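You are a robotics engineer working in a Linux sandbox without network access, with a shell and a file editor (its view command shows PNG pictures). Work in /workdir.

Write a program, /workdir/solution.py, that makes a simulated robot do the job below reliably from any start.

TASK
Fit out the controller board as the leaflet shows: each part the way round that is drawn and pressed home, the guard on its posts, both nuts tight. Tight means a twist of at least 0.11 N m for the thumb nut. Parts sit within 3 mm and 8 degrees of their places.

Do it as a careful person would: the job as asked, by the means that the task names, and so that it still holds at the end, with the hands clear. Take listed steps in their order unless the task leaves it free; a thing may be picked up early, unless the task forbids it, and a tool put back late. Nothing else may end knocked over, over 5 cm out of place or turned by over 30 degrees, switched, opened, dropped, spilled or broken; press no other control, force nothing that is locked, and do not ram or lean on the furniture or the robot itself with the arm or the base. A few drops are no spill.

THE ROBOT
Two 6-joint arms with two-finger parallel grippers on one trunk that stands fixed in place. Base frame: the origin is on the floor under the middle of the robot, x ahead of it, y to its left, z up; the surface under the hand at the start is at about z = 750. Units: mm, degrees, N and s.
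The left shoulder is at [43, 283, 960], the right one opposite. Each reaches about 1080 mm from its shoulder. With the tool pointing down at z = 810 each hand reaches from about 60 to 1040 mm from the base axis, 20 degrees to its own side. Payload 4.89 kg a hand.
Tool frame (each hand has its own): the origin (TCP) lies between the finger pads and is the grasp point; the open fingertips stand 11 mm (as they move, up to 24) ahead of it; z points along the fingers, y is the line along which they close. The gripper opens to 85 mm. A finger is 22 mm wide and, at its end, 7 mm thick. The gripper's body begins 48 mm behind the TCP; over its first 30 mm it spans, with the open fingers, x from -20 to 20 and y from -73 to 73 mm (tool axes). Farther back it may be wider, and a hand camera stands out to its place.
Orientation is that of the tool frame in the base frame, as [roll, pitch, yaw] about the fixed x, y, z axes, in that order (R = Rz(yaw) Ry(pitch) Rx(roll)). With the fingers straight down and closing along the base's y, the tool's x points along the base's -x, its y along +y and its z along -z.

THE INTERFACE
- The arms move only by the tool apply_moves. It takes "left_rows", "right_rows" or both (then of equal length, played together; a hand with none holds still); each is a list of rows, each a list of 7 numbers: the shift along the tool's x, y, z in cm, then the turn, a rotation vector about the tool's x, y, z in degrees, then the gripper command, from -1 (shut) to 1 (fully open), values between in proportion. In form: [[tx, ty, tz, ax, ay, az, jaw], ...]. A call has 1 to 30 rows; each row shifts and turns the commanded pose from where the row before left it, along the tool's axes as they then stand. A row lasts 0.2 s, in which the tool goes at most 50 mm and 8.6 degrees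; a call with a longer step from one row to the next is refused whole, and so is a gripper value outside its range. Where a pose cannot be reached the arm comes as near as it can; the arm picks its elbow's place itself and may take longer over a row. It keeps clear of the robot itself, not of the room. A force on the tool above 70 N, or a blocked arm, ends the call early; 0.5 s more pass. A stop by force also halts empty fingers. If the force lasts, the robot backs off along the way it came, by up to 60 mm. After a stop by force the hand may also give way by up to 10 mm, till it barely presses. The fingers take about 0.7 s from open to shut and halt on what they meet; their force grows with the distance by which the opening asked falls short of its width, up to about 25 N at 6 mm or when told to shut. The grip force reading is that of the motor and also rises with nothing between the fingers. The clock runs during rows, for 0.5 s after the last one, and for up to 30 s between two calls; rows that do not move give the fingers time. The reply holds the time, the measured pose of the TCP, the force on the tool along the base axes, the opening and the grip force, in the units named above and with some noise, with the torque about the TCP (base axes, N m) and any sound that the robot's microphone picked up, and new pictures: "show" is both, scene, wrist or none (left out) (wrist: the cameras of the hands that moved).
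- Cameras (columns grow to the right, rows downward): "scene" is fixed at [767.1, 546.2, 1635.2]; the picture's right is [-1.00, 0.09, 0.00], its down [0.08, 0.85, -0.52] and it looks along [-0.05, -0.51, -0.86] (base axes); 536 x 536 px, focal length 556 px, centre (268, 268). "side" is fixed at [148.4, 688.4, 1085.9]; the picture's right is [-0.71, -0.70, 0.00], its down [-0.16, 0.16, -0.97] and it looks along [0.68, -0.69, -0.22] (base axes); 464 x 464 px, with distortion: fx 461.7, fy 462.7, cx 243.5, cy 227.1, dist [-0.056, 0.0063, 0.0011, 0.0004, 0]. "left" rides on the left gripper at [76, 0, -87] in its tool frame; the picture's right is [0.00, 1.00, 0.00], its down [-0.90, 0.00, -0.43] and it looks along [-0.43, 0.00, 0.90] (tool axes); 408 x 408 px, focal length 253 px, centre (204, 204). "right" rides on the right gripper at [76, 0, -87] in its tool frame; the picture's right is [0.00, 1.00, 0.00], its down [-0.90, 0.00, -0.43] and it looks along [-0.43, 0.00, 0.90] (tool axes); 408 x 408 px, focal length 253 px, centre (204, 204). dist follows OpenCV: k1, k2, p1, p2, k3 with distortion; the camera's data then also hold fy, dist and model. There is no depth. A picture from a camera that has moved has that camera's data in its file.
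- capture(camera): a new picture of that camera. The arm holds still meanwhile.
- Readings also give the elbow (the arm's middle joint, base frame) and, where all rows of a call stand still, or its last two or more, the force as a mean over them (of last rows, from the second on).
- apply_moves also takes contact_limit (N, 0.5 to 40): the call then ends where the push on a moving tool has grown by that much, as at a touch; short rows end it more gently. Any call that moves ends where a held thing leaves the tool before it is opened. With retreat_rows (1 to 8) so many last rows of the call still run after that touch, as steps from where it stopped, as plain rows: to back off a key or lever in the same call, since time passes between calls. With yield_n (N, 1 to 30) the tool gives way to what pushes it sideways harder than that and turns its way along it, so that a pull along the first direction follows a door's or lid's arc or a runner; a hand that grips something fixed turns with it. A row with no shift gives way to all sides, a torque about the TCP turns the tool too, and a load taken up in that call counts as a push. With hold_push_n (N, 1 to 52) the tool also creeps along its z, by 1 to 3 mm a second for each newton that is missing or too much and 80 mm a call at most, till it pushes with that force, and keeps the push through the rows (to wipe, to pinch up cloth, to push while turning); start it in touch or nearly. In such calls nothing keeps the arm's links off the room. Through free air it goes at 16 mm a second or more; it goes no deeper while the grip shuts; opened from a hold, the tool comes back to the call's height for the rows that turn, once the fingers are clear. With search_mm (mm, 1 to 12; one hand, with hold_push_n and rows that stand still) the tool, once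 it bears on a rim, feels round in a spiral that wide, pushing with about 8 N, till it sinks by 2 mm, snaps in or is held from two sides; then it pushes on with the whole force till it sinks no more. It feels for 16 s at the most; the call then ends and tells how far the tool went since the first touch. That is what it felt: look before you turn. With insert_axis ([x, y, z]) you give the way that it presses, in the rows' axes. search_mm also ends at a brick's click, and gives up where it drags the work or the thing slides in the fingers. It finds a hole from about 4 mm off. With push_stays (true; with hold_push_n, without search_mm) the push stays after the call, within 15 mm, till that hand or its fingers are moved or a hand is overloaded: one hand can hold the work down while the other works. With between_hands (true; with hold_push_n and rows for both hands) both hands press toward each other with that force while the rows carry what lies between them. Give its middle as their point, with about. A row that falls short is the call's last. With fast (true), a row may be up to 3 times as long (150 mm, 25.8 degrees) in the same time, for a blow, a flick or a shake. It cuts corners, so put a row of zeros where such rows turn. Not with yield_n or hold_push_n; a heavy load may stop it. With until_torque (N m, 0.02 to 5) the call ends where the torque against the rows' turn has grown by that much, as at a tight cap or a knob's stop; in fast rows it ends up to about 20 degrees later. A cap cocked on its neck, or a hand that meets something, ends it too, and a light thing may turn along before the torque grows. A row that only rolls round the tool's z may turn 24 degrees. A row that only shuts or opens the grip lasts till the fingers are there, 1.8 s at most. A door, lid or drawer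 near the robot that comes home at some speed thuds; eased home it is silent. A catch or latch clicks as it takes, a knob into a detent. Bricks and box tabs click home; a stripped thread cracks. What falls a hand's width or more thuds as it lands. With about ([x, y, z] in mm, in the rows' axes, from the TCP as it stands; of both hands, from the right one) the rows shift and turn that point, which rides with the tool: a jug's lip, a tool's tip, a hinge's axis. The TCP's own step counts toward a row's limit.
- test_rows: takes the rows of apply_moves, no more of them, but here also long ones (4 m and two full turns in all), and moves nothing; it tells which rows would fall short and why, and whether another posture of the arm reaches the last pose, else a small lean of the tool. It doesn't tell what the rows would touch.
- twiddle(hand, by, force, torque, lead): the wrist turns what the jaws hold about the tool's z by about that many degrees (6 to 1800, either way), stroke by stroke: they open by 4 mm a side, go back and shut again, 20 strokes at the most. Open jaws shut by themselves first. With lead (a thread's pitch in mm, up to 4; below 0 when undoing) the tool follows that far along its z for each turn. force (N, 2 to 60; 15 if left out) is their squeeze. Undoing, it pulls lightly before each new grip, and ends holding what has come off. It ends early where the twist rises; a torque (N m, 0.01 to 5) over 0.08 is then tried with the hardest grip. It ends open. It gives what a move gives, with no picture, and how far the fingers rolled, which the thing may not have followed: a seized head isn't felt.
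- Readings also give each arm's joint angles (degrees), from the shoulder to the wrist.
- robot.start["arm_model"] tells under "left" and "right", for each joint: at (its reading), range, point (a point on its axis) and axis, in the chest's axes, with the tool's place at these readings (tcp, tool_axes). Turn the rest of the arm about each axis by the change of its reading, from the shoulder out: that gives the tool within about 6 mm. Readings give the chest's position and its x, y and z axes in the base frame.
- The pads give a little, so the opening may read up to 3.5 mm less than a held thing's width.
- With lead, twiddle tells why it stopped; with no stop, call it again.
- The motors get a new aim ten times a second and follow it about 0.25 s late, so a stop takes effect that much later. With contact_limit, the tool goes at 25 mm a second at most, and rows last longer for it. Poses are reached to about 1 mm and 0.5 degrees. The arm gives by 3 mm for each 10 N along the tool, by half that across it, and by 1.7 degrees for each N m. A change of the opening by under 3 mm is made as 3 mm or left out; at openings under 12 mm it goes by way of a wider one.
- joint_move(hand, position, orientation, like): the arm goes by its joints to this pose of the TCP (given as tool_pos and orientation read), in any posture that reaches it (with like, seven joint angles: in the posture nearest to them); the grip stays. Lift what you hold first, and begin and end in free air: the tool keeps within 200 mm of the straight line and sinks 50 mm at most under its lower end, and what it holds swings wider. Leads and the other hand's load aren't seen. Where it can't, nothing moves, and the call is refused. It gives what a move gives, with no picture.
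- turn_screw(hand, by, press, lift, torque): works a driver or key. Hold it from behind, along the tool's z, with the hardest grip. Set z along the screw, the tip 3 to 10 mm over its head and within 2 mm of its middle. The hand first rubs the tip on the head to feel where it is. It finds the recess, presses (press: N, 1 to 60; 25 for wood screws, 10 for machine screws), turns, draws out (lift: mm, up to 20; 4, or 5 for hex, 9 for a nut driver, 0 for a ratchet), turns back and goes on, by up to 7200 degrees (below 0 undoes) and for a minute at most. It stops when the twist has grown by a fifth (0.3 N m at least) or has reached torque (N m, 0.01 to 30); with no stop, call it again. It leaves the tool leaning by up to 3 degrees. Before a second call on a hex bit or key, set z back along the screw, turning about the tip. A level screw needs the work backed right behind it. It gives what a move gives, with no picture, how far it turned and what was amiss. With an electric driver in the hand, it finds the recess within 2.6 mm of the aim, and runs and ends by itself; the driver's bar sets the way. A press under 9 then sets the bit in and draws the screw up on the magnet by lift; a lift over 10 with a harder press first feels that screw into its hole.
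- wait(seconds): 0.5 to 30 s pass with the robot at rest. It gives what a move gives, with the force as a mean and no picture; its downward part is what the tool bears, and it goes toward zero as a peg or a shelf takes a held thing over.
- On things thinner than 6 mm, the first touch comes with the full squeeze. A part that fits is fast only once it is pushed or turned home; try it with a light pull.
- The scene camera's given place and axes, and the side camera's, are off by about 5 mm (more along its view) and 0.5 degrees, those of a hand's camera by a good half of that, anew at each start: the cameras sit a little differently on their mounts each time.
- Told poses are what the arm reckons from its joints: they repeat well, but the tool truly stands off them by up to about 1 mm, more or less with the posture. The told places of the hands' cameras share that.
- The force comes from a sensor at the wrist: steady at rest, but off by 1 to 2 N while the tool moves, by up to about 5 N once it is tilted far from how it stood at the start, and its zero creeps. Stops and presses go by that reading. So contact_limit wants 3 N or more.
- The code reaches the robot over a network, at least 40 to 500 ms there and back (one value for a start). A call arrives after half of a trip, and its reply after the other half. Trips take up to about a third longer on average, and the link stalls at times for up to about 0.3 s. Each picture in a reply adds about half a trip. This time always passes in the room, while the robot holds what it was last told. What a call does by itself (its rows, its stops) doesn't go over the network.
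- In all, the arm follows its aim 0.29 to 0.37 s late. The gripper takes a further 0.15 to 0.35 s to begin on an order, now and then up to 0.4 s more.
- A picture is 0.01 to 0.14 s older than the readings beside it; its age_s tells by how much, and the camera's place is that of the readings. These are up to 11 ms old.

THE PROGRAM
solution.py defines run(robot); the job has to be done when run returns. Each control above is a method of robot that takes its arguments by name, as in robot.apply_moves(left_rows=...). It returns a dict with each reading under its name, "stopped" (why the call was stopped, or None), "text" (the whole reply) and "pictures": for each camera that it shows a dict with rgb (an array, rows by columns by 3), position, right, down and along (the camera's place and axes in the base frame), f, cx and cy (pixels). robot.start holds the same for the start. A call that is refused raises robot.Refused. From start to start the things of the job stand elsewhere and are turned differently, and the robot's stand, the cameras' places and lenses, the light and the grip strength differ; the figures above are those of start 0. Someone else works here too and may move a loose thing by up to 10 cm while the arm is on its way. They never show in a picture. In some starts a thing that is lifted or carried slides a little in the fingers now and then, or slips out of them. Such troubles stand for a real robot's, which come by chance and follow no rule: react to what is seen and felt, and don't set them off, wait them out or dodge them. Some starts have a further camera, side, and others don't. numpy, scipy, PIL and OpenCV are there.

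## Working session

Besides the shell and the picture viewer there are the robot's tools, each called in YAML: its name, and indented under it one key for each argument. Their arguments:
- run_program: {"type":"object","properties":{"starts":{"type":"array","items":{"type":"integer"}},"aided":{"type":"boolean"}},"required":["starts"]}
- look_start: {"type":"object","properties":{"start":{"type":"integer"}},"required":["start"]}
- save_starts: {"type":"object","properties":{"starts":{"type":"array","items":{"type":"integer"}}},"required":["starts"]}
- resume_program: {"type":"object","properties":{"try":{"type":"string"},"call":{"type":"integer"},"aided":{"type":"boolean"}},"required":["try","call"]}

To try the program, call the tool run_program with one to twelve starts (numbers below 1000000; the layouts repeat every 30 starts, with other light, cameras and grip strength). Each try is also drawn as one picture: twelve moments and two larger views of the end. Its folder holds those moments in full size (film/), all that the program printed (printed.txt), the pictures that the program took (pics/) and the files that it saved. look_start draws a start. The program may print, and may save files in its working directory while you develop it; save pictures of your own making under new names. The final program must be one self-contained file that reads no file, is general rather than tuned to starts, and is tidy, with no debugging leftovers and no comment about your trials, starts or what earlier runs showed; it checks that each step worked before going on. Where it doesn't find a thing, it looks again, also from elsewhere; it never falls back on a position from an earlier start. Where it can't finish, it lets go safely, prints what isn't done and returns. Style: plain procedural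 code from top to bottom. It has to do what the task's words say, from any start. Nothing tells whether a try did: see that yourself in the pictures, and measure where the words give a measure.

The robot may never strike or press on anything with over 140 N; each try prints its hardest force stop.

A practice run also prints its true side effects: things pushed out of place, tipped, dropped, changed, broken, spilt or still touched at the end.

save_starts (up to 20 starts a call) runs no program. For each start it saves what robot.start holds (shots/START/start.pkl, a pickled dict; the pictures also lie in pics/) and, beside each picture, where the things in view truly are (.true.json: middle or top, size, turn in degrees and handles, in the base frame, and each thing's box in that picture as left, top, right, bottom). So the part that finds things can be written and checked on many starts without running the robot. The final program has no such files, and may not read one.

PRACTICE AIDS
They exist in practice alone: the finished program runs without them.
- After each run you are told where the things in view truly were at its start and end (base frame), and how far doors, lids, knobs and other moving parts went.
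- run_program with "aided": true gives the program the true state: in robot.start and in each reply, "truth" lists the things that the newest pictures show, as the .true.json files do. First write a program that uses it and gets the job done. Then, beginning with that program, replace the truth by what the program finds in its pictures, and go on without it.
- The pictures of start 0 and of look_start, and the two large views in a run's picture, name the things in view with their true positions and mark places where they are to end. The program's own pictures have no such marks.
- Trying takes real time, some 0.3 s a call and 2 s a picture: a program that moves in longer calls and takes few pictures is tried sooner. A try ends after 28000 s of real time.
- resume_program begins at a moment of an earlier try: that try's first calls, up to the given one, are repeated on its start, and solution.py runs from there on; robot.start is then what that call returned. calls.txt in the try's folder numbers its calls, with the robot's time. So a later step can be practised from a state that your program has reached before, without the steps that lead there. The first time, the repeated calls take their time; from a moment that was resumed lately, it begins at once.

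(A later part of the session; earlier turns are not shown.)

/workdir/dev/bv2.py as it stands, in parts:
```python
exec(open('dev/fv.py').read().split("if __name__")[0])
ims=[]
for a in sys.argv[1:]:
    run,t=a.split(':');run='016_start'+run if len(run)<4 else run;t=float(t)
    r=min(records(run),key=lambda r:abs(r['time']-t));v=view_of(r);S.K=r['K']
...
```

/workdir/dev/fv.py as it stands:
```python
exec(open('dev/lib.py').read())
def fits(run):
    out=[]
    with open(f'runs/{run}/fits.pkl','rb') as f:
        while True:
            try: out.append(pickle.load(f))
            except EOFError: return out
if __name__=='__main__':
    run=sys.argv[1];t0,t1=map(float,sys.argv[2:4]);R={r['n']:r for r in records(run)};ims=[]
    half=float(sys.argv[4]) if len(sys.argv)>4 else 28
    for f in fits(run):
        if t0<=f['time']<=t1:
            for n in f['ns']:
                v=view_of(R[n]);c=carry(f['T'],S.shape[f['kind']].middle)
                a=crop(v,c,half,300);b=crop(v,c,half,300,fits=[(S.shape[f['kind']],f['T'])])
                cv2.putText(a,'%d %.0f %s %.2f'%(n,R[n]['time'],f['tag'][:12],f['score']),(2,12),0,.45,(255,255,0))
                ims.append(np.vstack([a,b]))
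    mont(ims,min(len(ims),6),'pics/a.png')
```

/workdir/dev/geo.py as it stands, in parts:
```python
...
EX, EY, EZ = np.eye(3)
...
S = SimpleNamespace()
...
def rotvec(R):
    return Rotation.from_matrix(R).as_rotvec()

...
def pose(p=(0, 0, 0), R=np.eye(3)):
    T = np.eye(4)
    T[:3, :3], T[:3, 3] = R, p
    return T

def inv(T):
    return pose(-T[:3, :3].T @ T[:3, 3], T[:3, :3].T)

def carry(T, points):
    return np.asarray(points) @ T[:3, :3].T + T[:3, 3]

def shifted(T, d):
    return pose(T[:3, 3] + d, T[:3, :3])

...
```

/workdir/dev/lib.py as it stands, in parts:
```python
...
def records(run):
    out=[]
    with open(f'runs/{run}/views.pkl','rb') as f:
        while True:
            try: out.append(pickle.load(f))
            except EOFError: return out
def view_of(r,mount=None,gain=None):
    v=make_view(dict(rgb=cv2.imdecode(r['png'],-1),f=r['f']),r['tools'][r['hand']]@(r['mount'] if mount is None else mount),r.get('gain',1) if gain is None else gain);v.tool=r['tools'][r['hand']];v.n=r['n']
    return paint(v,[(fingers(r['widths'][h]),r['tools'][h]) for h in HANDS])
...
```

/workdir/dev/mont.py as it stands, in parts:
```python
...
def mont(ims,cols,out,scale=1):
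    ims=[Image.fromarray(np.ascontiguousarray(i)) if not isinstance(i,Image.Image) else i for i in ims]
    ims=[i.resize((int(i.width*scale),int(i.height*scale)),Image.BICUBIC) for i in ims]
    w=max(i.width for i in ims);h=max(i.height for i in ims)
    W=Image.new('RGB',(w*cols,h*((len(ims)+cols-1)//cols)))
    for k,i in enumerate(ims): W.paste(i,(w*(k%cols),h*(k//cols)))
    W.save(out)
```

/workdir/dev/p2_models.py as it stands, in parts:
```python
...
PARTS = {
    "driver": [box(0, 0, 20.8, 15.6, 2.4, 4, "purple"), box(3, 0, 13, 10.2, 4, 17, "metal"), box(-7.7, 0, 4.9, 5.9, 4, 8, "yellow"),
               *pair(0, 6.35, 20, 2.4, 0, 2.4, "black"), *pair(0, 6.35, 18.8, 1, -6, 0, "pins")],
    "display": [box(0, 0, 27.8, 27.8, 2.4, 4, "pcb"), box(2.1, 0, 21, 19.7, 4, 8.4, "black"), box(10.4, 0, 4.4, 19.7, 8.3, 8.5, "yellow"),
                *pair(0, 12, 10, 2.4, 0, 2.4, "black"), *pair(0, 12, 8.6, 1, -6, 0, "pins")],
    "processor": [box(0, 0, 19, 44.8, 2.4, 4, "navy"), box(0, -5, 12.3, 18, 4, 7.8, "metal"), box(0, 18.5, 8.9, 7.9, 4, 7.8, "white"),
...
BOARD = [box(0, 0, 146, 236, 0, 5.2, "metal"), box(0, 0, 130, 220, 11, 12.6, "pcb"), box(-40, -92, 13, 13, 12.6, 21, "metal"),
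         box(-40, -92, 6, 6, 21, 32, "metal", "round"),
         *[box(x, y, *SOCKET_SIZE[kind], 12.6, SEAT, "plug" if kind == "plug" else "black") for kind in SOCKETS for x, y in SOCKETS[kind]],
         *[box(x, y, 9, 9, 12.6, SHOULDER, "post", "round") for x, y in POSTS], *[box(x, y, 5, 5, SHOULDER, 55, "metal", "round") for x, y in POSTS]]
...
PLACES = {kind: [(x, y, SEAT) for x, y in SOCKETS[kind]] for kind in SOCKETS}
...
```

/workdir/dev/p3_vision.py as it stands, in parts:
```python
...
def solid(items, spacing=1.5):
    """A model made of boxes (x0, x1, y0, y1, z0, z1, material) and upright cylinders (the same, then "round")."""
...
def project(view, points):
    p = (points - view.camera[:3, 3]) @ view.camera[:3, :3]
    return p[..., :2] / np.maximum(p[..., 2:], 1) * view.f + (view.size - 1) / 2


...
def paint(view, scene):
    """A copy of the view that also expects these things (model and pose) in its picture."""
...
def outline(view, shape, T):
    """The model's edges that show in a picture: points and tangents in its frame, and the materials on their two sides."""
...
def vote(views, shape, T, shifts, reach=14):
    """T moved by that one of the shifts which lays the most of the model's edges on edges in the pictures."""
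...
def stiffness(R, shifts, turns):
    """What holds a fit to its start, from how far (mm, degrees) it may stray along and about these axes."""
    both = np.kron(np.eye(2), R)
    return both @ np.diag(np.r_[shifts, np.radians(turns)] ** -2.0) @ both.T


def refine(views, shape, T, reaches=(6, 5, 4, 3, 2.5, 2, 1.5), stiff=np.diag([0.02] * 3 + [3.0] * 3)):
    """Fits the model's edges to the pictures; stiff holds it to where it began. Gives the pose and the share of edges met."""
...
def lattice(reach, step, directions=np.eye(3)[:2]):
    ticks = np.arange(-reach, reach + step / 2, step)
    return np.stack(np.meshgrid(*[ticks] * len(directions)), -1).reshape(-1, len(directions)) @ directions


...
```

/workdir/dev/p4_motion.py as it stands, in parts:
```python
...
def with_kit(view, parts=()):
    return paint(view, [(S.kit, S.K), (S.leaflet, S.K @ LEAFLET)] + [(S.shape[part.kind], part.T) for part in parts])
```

View /workdir/pics/a.png

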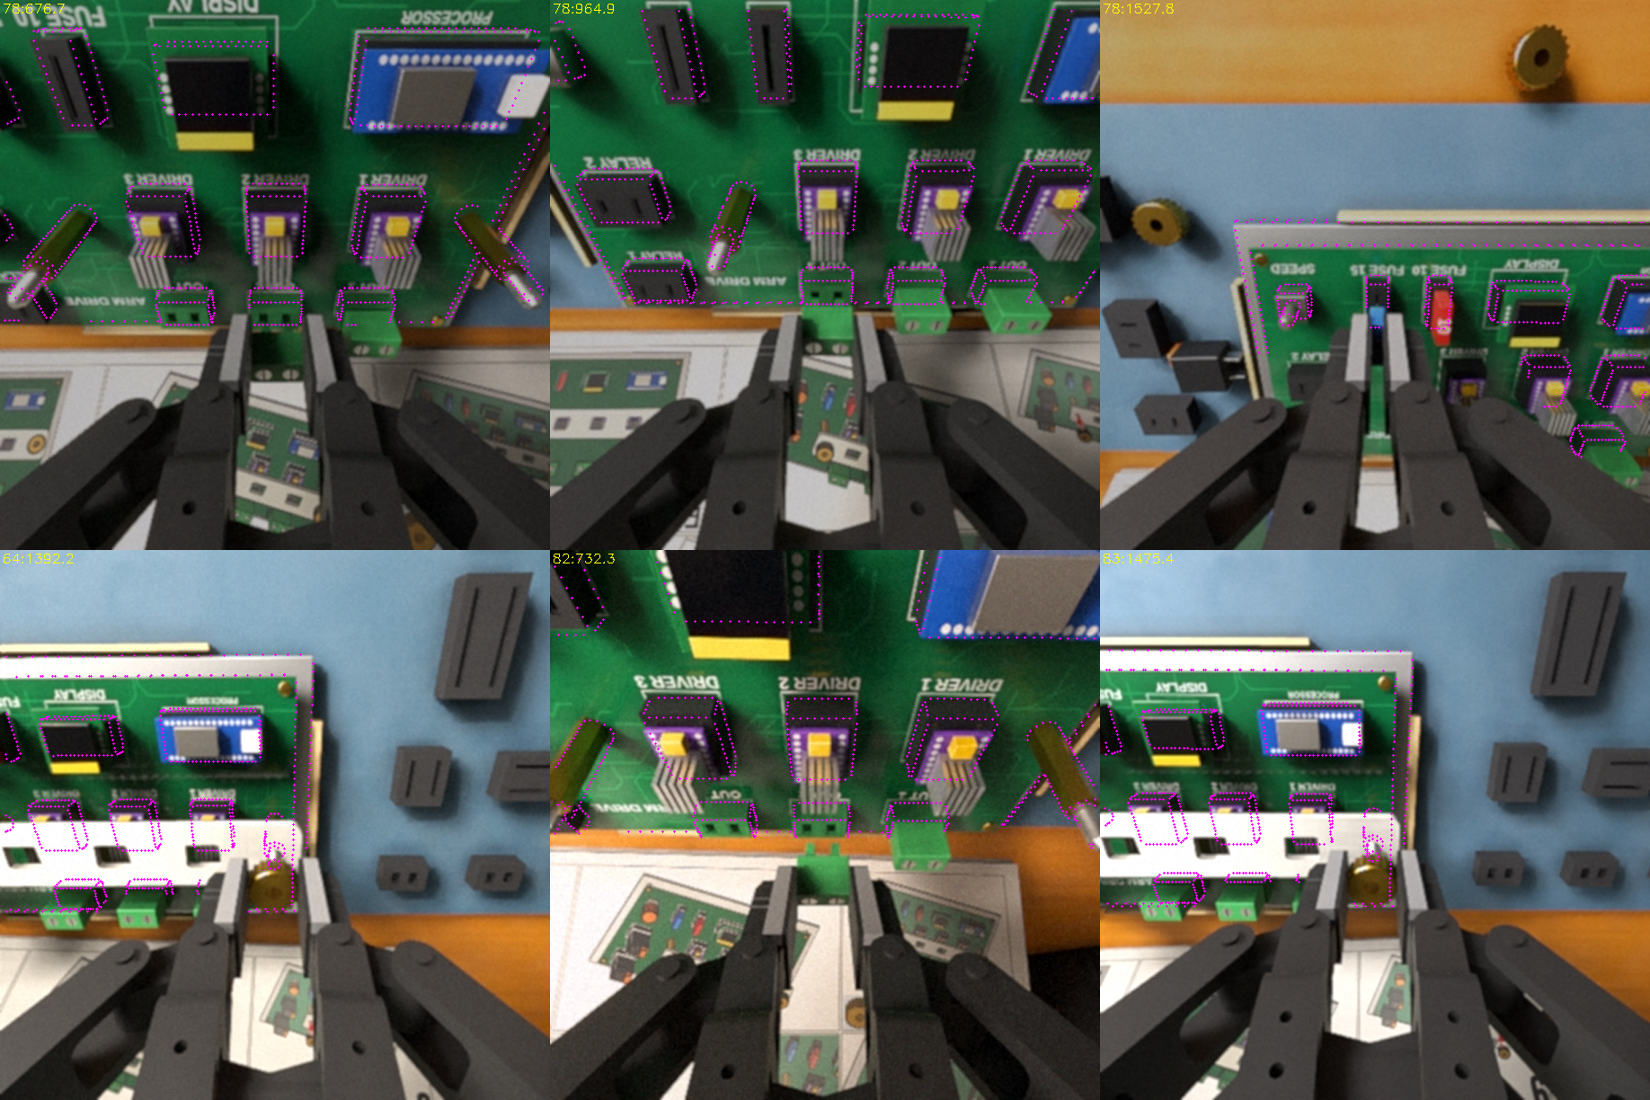

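```bash
cd /workdir; export OMP_NUM_THREADS=1; grep -h -E "calibrated|gain" runs/016_start78/log.txt runs/016_start80/log.txt; cat > /tmp/b1.py <<'EOF'
exec(open('dev/fv.py').read().split("if __name__")[0])
def board_with(places):
    return solid(BOARD+[(*np.add(item[:6],np.repeat(p,2)),*item[6:]) for k,p in places for item in PARTS[k]],2)
res=[]
for run in sys.argv[1:]:
    run='016_start'+run;R={r['n']:r for r in records(run)};o=[]
    for F in fits(run):
        if not F['tag'].startswith('seat') or len(F['ns'])!=1: continue
        r=R[F['ns'][0]];S.K=r['K'];parts=[SimpleNamespace(kind=k,T=T) for k,T in F['parts']]
        held=r['widths'][r['hand']]<40
        on=[(p.kind,q) for p in parts for q in PLACES[p.kind] if np.linalg.norm(carry(inv(S.K),p.T[:3,3])-q)<6 and (held or np.linalg.norm(p.T[:3,3]-F['T'][:3,3])>8)]
        if not held: continue
        for p in parts:
            for k,q in on:
                if k==p.kind and np.linalg.norm(carry(inv(S.K),p.T[:3,3])-q)<6: p.T=S.K@pose(q)
        v=paint(with_kit(view_of(r),parts),[(S.shape[F['kind']],F['T'])]);row=[]
        place=carry(inv(S.K),F['T'][:3,3])*(1,1,0)+(0,0,21)
        for shape in (S.board,board_with(on)):
            got=[]
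            for d in ((0,0,0),(1.3,-1,0),(-1.5,.9,0)):
                K=vote([v],shape,shifted(S.K,d),lattice(4,.8),14)
                K,share=refine([v],shape,K,(3,2.5,2,1.5),stiffness(np.eye(3),(3,3,.5),(.02,.02,.1)))
                got.append(np.r_[carry(K,place)-carry(S.K,place),share])
            got=np.array(got);row+=[got[0],np.ptp(got[:,:2],axis=0).max()]
        res.append((run,r['time'],F['kind'],r['hand'],*row))
        if row[0][3]<.27 or row[2][3]<.27 or row[1]>.5 or row[3]>.5 or np.abs(row[0]-row[2])[:2].max()>.6: print(run[9:],r['time'],F['kind'],r['hand'],row[0],'%.1f'%row[1],'|',row[2],'%.1f'%row[3],flush=True)
print(len(res),np.mean([r[4][3] for r in res]),np.mean([r[6][3] for r in res]))
EOF
python /tmp/b1.py 78 64 82 83 > /tmp/a.txt & python /tmp/b1.py 61 66 77 79; wait; cat /tmp/a.txt
```

```text
   23.5 calibrated right [820.39  49.91 754.34] [-0.2  -1.75  1.19] [0.33 0.38 0.31 0.35 0.37 0.32]
   23.5 gain [0.98 1.01 1.01]
   51.0 calibrated left [819.79  50.39 752.83] [-2.93 -0.65  5.74] [0.41 0.49 0.36 0.44 0.45 0.41]
   51.0 gain [1.01 1.   0.99]
   23.0 calibrated right [719.96  -0.13 754.19] [ 0.1  -2.34 -2.74] [0.38 0.4  0.33 0.37 0.35 0.31]
   23.0 gain [0.95 1.   1.06]
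   50.3 calibrated left [720.19  -0.04 754.61] [-2.13 -0.4  10.  ] [0.39 0.43 0.32 0.4  0.37 0.37]
   50.3 gain [0.96 1.   1.04]
61 518.2 plug right [1.45 1.04 0.93 0.36] 0.6 | [1.27 1.11 1.02 0.36] 0.1
77 697.4 plug right [0.   0.66 0.28 0.3 ] 0.0 | [0.42 0.45 0.13 0.22] 0.4
77 841.1 plug left [-0.14 -0.06 -0.22  0.31] 0.1 | [-0.14  0.01 -0.04  0.25] 0.1
77 1061.8 red fuse left [ 0.13 -0.08 -0.04  0.34] 0.0 | [ 0.12 -0.1  -0.08  0.27] 0.0
77 1160.4 blue fuse left [-4.41 -0.58  0.44  0.27] 0.3 | [-4.2  -0.64  0.28  0.22] 0.1
77 1182.7 blue fuse left [ 0.34 -0.02  0.15  0.31] 0.1 | [ 0.5  -0.06  0.06  0.24] 0.2
77 1301.9 relay left [ 0.01  0.25 -0.18  0.3 ] 0.1 | [ 0.03  0.25 -0.01  0.26] 0.1
77 1450.6 knob left [ 0.45 -0.24  0.03  0.3 ] 0.0 | [ 0.46 -0.22  0.23  0.25] 0.1
77 1512.8 guard right [-0.05 -0.1  -0.07  0.34] 0.1 | [ 0.02 -0.11  0.14  0.26] 0.2
77 1577.7 nut left [ 0.21 -0.18 -0.02  0.28] 0.0 | [ 0.13 -0.12 -0.18  0.2 ] 0.1
77 1787.1 nut left [ 0.    0.12 -0.05  0.27] 0.1 | [-0.    0.22  0.01  0.22] 0.1
79 1255.6 knob left [0.39 0.07 0.07 0.34] 0.0 | [0.49 0.09 0.27 0.25] 0.1
79 1309.3 guard right [-0.34  0.68  0.05  0.36] 1.3 | [-0.21  0.69  0.16  0.31] 0.0
79 1367.1 nut left [ 0.1  -0.12  0.35  0.3 ] 0.0 | [-0.   -0.06  0.37  0.22] 0.1
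68 0.38844839771631884 0.33140679353916036
78 676.7 plug right [ 2.56 -1.61  0.04  0.17] 0.3 | [ 1.97 -0.5   1.03  0.17] 0.5
78 813.5 plug right [3.1  0.67 0.38 0.13] 0.2 | [3.78 0.14 0.94 0.14] 0.8
78 964.9 plug right [ 2.29 -0.82  0.12  0.16] 0.6 | [ 2.05 -0.67  0.35  0.16] 0.4
78 1089.2 plug right [ 1.51 -0.98  0.47  0.17] 0.4 | [ 1.35 -0.87  0.58  0.16] 0.2
78 1527.8 blue fuse right [ 1.55 -0.77 -0.27  0.23] 0.8 | [ 1.17 -0.09  1.07  0.21] 0.0
78 1547.5 blue fuse right [ 1.19 -0.34  0.99  0.23] 0.1 | [ 1.2  -0.32  1.1   0.22] 0.2
78 1634.3 relay right [1.07 0.59 0.56 0.3 ] 0.1 | [1.08 0.59 0.6  0.25] 0.1
78 1820.2 knob right [0.51 0.72 0.46 0.32] 0.0 | [0.52 0.68 0.27 0.26] 0.0
78 1871.5 guard right [-0.47  1.25  0.    0.28] 0.1 | [-0.32  1.03  0.03  0.26] 0.1
64 482.0 processor left [ 0.67  0.01 -0.12  0.33] 0.1 | [ 0.74 -0.04 -0.13  0.24] 0.1
64 562.9 plug right [-0.69 -0.09  0.28  0.27] 0.1 | [-0.25 -0.1   0.13  0.22] 0.3
64 651.2 plug right [ 0.24 -0.74 -0.05  0.29] 0.0 | [ 0.3  -0.74  0.02  0.22] 0.2
64 748.0 plug right [-0.55 -0.11 -0.03  0.28] 0.1 | [-0.25 -0.12 -0.04  0.25] 0.1
64 906.1 red fuse right [ 0.25 -0.59  0.42  0.36] 0.1 | [ 0.31 -0.62  0.46  0.27] 0.1
64 924.7 red fuse right [0.09 0.31 0.16 0.33] 0.1 | [0.4  0.27 0.11 0.24] 0.3
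64 1034.4 blue fuse right [-0.14 -0.14  0.44  0.34] 0.1 | [-0.09 -0.16  0.42  0.24] 0.1
64 1052.7 blue fuse right [-0.13  0.   -0.12  0.31] 0.0 | [-0.08 -0.   -0.12  0.23] 0.0
64 1136.7 relay left [0.18 0.1  0.09 0.32] 0.0 | [0.17 0.09 0.17 0.25] 0.0
64 1223.9 relay left [-4.    0.25 -0.1   0.3 ] 0.3 | [-3.96  0.17 -0.08  0.24] 0.5
64 1284.0 knob right [ 0.34  0.03 -0.02  0.33] 0.1 | [ 0.33 -0.16  0.17  0.22] 1.0
64 1339.0 guard right [-0.14  0.01 -0.21  0.28] 0.1 | [-0.02 -0.   -0.04  0.24] 0.1
64 1392.2 nut left [0.87 0.11 0.01 0.24] 0.0 | [0.85 0.25 0.2  0.19] 0.2
64 1600.2 nut right [0.03 0.96 0.23 0.28] 0.0 | [0.04 0.94 0.15 0.2 ] 0.1
82 447.2 display right [-1.26 -0.57  0.09  0.28] 0.3 | [-1.2  -0.6   0.07  0.26] 0.5
82 647.0 plug right [-0.47 -1.04  0.41  0.28] 0.1 | [-0.24 -1.07  0.37  0.21] 0.8
82 732.3 plug right [-0.83 -0.87 -0.29  0.23] 0.1 | [-0.78 -0.87 -0.18  0.19] 0.1
82 823.5 plug right [-0.82 -1.08 -0.03  0.3 ] 0.0 | [-0.81 -1.05  0.11  0.22] 0.0
82 1141.3 relay right [-1.46 -1.45 -0.01  0.32] 0.2 | [-1.4  -1.49 -0.01  0.26] 0.1
83 542.4 processor right [ 0.39  0.38 -0.12  0.37] 0.1 | [ 0.39  0.33 -0.08  0.27] 0.2
83 626.6 plug right [ 0.12  0.11 -0.04  0.38] 0.0 | [0.03 0.13 0.1  0.27] 0.1
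83 1224.5 relay left [-0.32  0.24  0.09  0.33] 0.1 | [-0.33  0.09  0.29  0.23] 0.2
83 1284.8 knob left [0.76 0.11 0.05 0.34] 0.0 | [0.83 0.1  0.18 0.24] 0.2
83 1304.5 knob left [ 0.07 -0.02 -0.09  0.31] 0.0 | [ 0.08 -0.02  0.07  0.23] 0.1
83 1475.4 nut left [ 0.36  0.21 -0.01  0.21] 0.2 | [0.53 0.3  0.23 0.23] 0.1
83 1675.5 nut left [0.   0.27 0.07 0.23] 0.1 | [0.01 0.49 0.29 0.18] 0.2
72 0.32868253717449936 0.2793723862337276
```

```bash
cd /workdir; export OMP_NUM_THREADS=1; awk '$1>1080 && $1<1190' runs/016_start77/log.txt | grep -E "kit|inspect|IN|SEAT" | cut -c1-200; awk '$1>1130 && $1<1250' runs/016_start64/log.txt | grep -E "kit|inspect|IN|SEAT" | cut -c1-200;  awk '$1<680' runs/016_start78/log.txt | grep -E "kit|IN|SEAT|pressed" | cut -c1-200; cat > /tmp/b2.py <<'EOF'
exec(open('dev/fv.py').read().split("if __name__")[0])
ims=[]
for a in sys.argv[1:]:
    run,t=a.split(':');run='016_start'+run;t=float(t)
    F=min(fits(run),key=lambda r:abs(r['time']-t));r={r['n']:r for r in records(run)}[F['ns'][0]];S.K=r['K']
    v=with_kit(view_of(r),[SimpleNamespace(kind=k,T=T) for k,T in F['parts']])
    for st in (stiffness(np.eye(3),(3,3,.5),(.02,.02,.1)),stiffness(np.eye(3),(3,3,3),(1,1,2))):
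        K=vote([v],S.board,S.K,lattice(4,.8),14)
        K,share=refine([v],S.board,K,(5,4,3,3,2.5,2,1.5),st);print(K[:3,3]-S.K[:3,3],np.degrees(rotvec(K[:3,:3]@S.K[:3,:3].T)),share)
        im=cv2.resize(v.rgb,None,fx=2.2,fy=2.2,interpolation=cv2.INTER_CUBIC);im=(255*(im/255.)**.6).astype('u1')
        e=outline(v,S.board,K)
        for u,w in (project(v,carry(K,e.points))+.5)*2.2-.5: cv2.circle(im,(int(round(u)),int(round(w))),1,(255,0,255),-1)
        ims.append(im[:600])
mont(ims,2,'pics/a.png')
EOF
python /tmp/b2.py 78:676.7 78:964.9
```

```text
 1081.3 IN red fuse [-0.31 -0.29  1.67]
 1087.4 kit [ 0.43  0.04 -0.12] [-0.    0.    0.04] 0.28
 1087.4 SEATED red fuse ('red fuse', [782.0, 72.0, 779.0], -90.0, 1) wanted [781.25  71.82 777.96]
 1098.3 kit [ 3.93  0.29 -0.09] [ 0.   -0.   -0.12] 0.27
 1098.3 inspect blue fuse right [ 822.52 -216.67  756.18] moved [-5.4  -0.57  0.08] 0.6 tilt 90.0 score 1.14 0.4 ('blue fuse', [823.0, -217.0, 757.0], -57.0, 90)
 1160.4 kit [-4.41 -0.58  0.44] [ 0. -0.  0.] 0.27
 1152.5 IN relay [ 0.52 -0.2  -0.78]
 1158.0 SEATED relay ('relay', [868.0, -87.0, 786.0], -90.0, 1) wanted [867.21 -86.35 785.48]
 1167.9 kit [3.77 0.07 0.25] [-0.   -0.   -0.05] 0.27
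 1167.9 inspect relay right [ 738.64 -329.76  760.65] moved [-9.55  3.03  0.74] 172.8 tilt 101.0 score 0.87 0.29 ('relay', [739.0, -330.0, 760.0], 55.0, 95)
 1174.2 kit [-0.08 -0.08  0.03] [-0. -0.  0.] 0.19
 1223.9 kit [-4.    0.25 -0.11] [-0.   -0.    0.07] 0.29
 1240.2 IN relay [ 0.49 -0.34  0.28]
 1245.4 SEATED relay ('relay', [827.0, -86.0, 786.0], -91.0, 3) wanted [826.24 -85.88 785.7 ]
  184.4 kit [ 0.92 -0.66  1.25] [-0.    0.   -0.06] 0.32
  203.5 IN driver [ 0.13  0.66 -0.3 ]
  208.6 SEATED driver ('driver module', [826.0, 118.0, 782.0], -90.0, 0) wanted [826.7  117.83 781.61]
  219.7 kit [-1.21  0.38 -1.43] [0.   0.   0.19] 0.31
  237.3 kit [ 1.6  -0.65  0.61] [ 0.    0.   -0.08] 0.32
  284.9 kit [-1.22  0.78 -0.44] [-0.   -0.    0.06] 0.47
  299.5 IN driver [ 0.32 -0.03 -0.33]
  305.0 SEATED driver ('driver module', [827.0, 78.0, 782.0], -90.0, 1) wanted [826.18  78.48 779.93]
  327.7 kit [ 1.   -0.61  0.83] [ 0.   -0.   -0.04] 0.23
  387.3 IN driver [ 0.55 -0.19 -0.  ]
  393.7 SEATED driver ('driver module', [827.0, 38.0, 782.0], -90.0, 1) wanted [826.23  38.79 779.92]
  445.6 IN display [-0.59 -0.44 -1.21]
  464.0 pressed 0.23 0 [-6.2, 1.2, 31.8]
  471.6 SEATED display ('display module', [781.0, 62.0, 777.0], -90.0, 0) wanted [780.63  62.37 775.74]
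  518.6 IN processor [-0.22 -0.26  0.53]
  524.9 SEATED processor ('processor module', [781.0, 122.0, 777.0], -90.0, 0) wanted [780.91 122.54 775.33]
  532.4 kit [-0.99 -0.33  0.12] [-0.    0.    0.02] 0.59
  546.1 kit [ 2.06 -0.37  0.7 ] [ 0.   -0.   -0.02] 0.33
  594.2 kit [-1.38  0.54 -0.52] [-0.    0.   -0.01] 0.36
  610.2 IN plug [ 0.58 -0.26 -0.35]
  615.3 SEATED plug ('terminal plug', [871.0, 118.0, 780.0], -90.0, 0) wanted [870.77 118.34 779.01]
  676.7 kit [ 2.56 -1.61  0.04] [-0.   -0.   -0.06] 0.17
[ 2.56 -1.54  0.01] [-0.   -0.   -0.07] 0.16489793385502774
[ 2.77 -1.52 -0.23] [-0.06 -0.48 -0.16] 0.19420586965114092
[ 1.65 -0.16  1.22] [ 0.   -0.   -0.04] 0.2774378437982271
[ 2.31 -0.72 -0.19] [-0.45 -0.09 -0.24] 0.22832516833462826
```

View /workdir/pics/a.png

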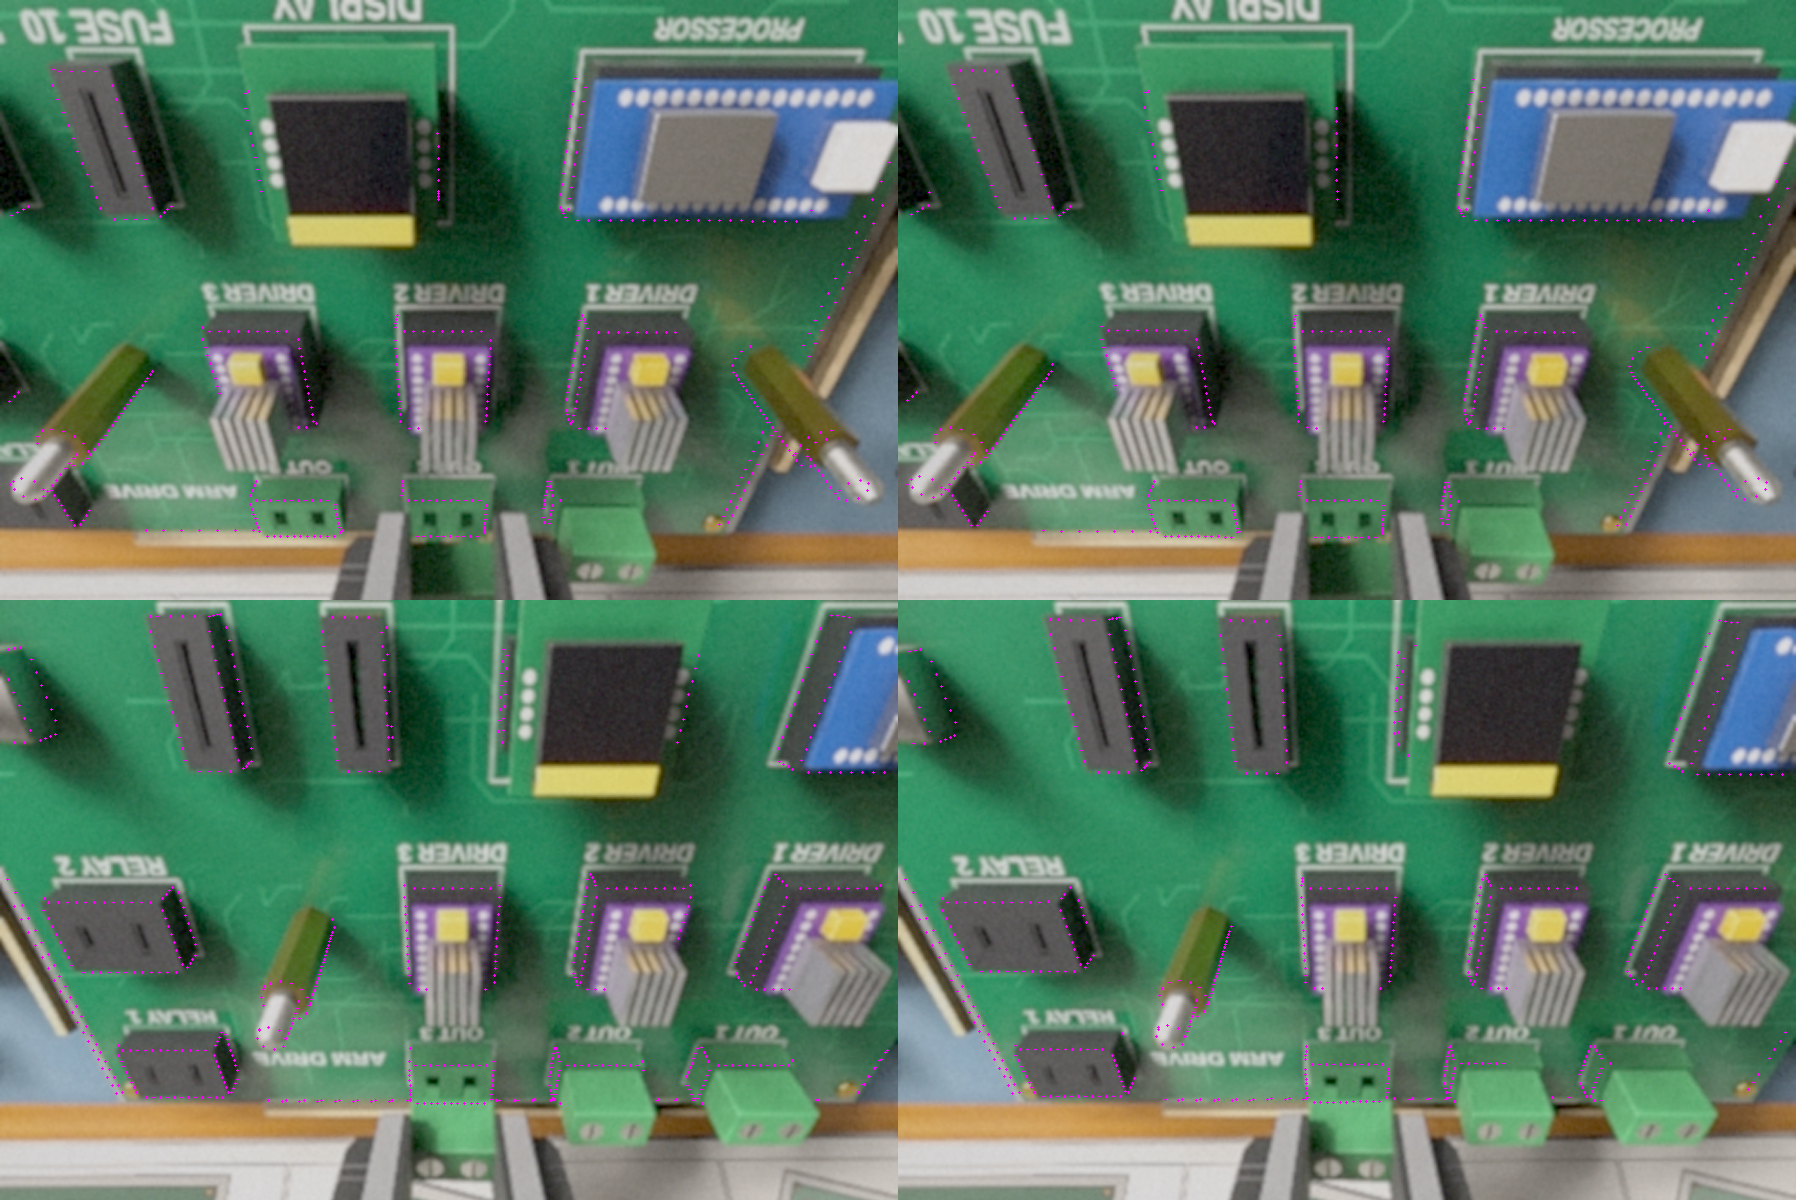

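```bash
cd /workdir; export OMP_NUM_THREADS=1; cat > /tmp/b3.py <<'EOF'
exec(open('dev/fv.py').read().split("if __name__")[0])
ST=stiffness(np.eye(3),(3,3,.5),(.02,.02,.1));ST2=stiffness(np.eye(3),(3,3,1),(.02,.02,.15))
res=[]
for run in sys.argv[1:]:
    run='016_start'+run;R={r['n']:r for r in records(run)};o=[]
    for F in fits(run):
        if F['tag'].startswith(('present','take')): continue
        rs=[R[n] for n in F['ns']];r=rs[-1];S.K=r['K'];parts=[SimpleNamespace(kind=k,T=T) for k,T in F['parts']]
        shape=S.board if F['tag'].startswith('seat') else S.kit
        V=[paint(with_kit(view_of(r),parts),[(S.shape[F['kind']],F['T'])]) for r in rs];row=[]
        place=carry(inv(S.K),F['T'][:3,3])*(1,1,0)+(0,0,21)
        L=lattice(4,.8);L3=np.vstack([L+z*EZ for z in (0,-1,1,-2,2)])
        for K,reaches,st in ((vote(V,shape,S.K,L,14),(3,2.5,2,1.5),ST),(S.K,(5,4,3,3,2.5,2,1.5),ST2),(vote(V,shape,S.K,L3,14),(3,3,2.5,2,1.5),ST2)):
            K,share=refine(V,shape,K,reaches,st);row.append(np.r_[carry(K,place)-carry(S.K,place),share])
        row=np.array(row);res.append(row)
        if row[:,3].max()<.24 or np.ptp(row[:,:2],axis=0).max()>.8 or np.abs(row[:,:2]).max()>2.6: print(run[9:],r['time'],F['tag'][:12],r['hand'][0],*row,flush=True)
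print(len(res),np.mean(res,0)[:,3])
EOF
python /tmp/b3.py 78 64 82  > /tmp/a.txt & python /tmp/b3.py 83 77 80; wait; cat /tmp/a.txt
```

```text
83 395.9 pick driver l [-0.14  0.19  0.21  0.21] [-0.2   0.14  0.29  0.21] [-0.22  0.14  0.3   0.21]
83 1407.2 pick guard r [-0.11 -0.12 -0.12  0.23] [-0.1  -0.13 -0.17  0.24] [-0.11 -0.12 -0.15  0.23]
83 1650.3 seat nut l [-0.32  0.29 -0.02  0.22] [-0.4   0.35 -0.09  0.22] [ 0.42 -0.4  -2.35  0.23]
83 1675.5 seat nut l [0.   0.27 0.07 0.23] [0.11 0.33 0.05 0.23] [0.06 0.3  0.1  0.23]
77 1098.3 inspect blue r [ 3.95  0.29 -0.08  0.27] [-0.94  0.33  0.13  0.29] [ 4.07  0.27 -0.13  0.29]
77 1160.4 seat blue fu l [-4.41 -0.58  0.44  0.28] [-3.64 -0.58  0.5   0.25] [-4.49 -0.56  0.5   0.29]
80 1206.0 inspect rela r [ 4.46 -0.11 -0.41  0.3 ] [-0.31 -0.12 -0.52  0.28] [ 4.5  -0.12 -0.47  0.32]
80 1257.3 seat relay l [-3.86  0.68 -0.12  0.34] [-0.42  0.71 -0.29  0.2 ] [-3.82  0.69 -0.18  0.35]
80 1511.0 inspect nut r [-0.04 -0.38  0.06  0.22] [-0.03 -0.33  0.08  0.22] [-0.04 -0.34  0.07  0.22]
80 1776.9 pick nut r [-0.18  0.27  0.3   0.35] [-0.22  0.25  0.35  0.35] [4.87 0.23 0.41 0.41]
222 [0.36 0.36 0.36]
78 676.7 seat plug r [ 2.56 -1.61  0.04  0.17] [ 1.   -0.18  1.51  0.21] [ 1.55 -0.32  1.59  0.27]
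78 813.5 seat plug r [3.1  0.67 0.38 0.13] [-0.72  0.26  0.86  0.08] [3.07 0.62 1.94 0.25]
78 875.2 seat plug r [ 4.02 -0.78  0.07  0.18] [-0.92  0.28  1.5   0.1 ] [3.42 0.4  1.85 0.31]
78 898.8 seat plug r [3.73 0.63 1.09 0.27] [-0.56  0.67  1.18  0.16] [3.52 0.82 1.36 0.28]
78 964.9 seat plug r [ 2.29 -0.82  0.12  0.16] [ 1.17 -0.07  1.35  0.28] [ 1.54 -0.1   1.36  0.29]
78 1112.4 seat plug r [ 1.47 -0.69 -0.04  0.17] [0.81 0.21 1.46 0.27] [0.88 0.21 1.53 0.26]
78 1189.5 inspect red  l [0.03 0.22 0.12 0.23] [0.09 0.15 0.16 0.24] [0.04 0.19 0.14 0.23]
78 1418.6 inspect blue r [ 1.17 -1.24  0.71  0.17] [ 0.06 -1.69  2.08  0.19] [ 0.04 -1.71  2.14  0.19]
78 1574.5 inspect rela r [-0.7  -0.87  0.09  0.24] [-0.72 -0.8   0.23  0.23] [-0.71 -0.85  0.14  0.23]
64 132.8 pick driver l [-0.24  0.19 -0.15  0.3 ] [ 0.12 -0.05 -0.43  0.31] [ 1.99 -1.76 -2.    0.15]
64 319.9 pick driver l [ 0.22  0.02 -0.39  0.2 ] [ 0.86 -0.2  -0.55  0.23] [ 0.46 -0.06 -0.59  0.2 ]
64 795.5 inspect red  r [0.5  0.14 0.09 0.19] [0.44 0.16 0.13 0.2 ] [0.48 0.16 0.11 0.2 ]
64 847.2 inspect red  l [-0.05  0.64  0.    0.23] [-0.11  0.48 -0.19  0.24] [-0.08  0.59 -0.07  0.24]
64 953.0 inspect blue r [-0.2   0.06 -0.25  0.22] [-0.3  -0.03 -0.26  0.22] [-0.23  0.03 -0.27  0.22]
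64 967.5 pick blue fu l [ 0.23  0.01 -0.3   0.2 ] [ 0.11 -0.13 -0.4   0.22] [ 0.47 -0.08 -0.6   0.2 ]
64 1090.7 pick relay r [ 4.13 -0.09  0.22  0.2 ] [0.39 0.32 0.05 0.21] [ 0.46  0.77 -0.27  0.21]
64 1167.9 inspect rela r [3.77 0.08 0.25 0.28] [-0.58  0.15  0.1   0.29] [3.75 0.09 0.27 0.28]
64 1174.2 pick relay r [-0.08 -0.08  0.03  0.19] [-0.16 -0.1   0.08  0.19] [-0.11 -0.1   0.06  0.19]
64 1223.9 seat relay l [-4.    0.25 -0.1   0.3 ] [-0.3   0.3  -0.17  0.16] [-3.98  0.27 -0.12  0.3 ]
64 1270.8 pick knob r [ 4.13  0.56 -0.18  0.13] [ 0.79  0.67 -0.31  0.14] [ 4.16  0.62 -0.29  0.12]
64 1392.2 seat nut l [0.87 0.11 0.01 0.24] [0.88 0.12 0.03 0.24] [0.88 0.11 0.02 0.24]
64 1568.8 seat nut l [0.11 0.51 0.17 0.2 ] [0.05 0.5  0.34 0.2 ] [0.05 0.51 0.32 0.2 ]
82 956.8 inspect blue r [-2.57 -1.4  -0.25  0.27] [-2.2  -1.24 -0.32  0.21] [-2.73 -1.32 -0.3   0.28]
82 964.9 pick blue fu r [-0.03 -0.06  0.14  0.23] [-0.1  -0.21  0.26  0.23] [-0.12 -0.2   0.25  0.23]
82 1562.0 inspect nut r [ 2.67 -1.45  0.02  0.17] [ 1.58 -1.39 -0.05  0.14] [ 2.65 -1.5   0.02  0.18]
82 1748.7 inspect nut r [-1.75 -0.38 -0.3   0.22] [-1.86 -0.28  0.38  0.2 ] [-1.82 -0.29 -0.26  0.22]
212 [0.33 0.34 0.34]
```

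```bash
cd /workdir; export OMP_NUM_THREADS=1; cat > /tmp/b2.py <<'EOF'
exec(open('dev/fv.py').read().split("if __name__")[0])
ims=[]
for a in sys.argv[1:]:
    run,t,i=a.split(':');run='016_start'+run;t=float(t)
    F=min(fits(run),key=lambda r:abs(r['time']-t));r={r['n']:r for r in records(run)}[F['ns'][int(i)]];S.K=r['K']
    v=with_kit(view_of(r),[SimpleNamespace(kind=k,T=T) for k,T in F['parts']])
    im=cv2.resize(v.rgb,None,fx=2.,fy=2.,interpolation=cv2.INTER_CUBIC);im=(255*(im/255.)**.7).astype('u1')
    e=outline(v,S.kit,S.K)
    for u,w in (project(v,carry(S.K,e.points))+.5)*2-.5: cv2.circle(im,(int(round(u)),int(round(w))),1,(255,0,255),-1)
    ims.append(im[:620])
mont(ims,2,'pics/a.png')
EOF
python /tmp/b2.py 80:1206:0 80:1206:2 80:1776.9:0 77:1098.3:1
```

```text
(no output)
```

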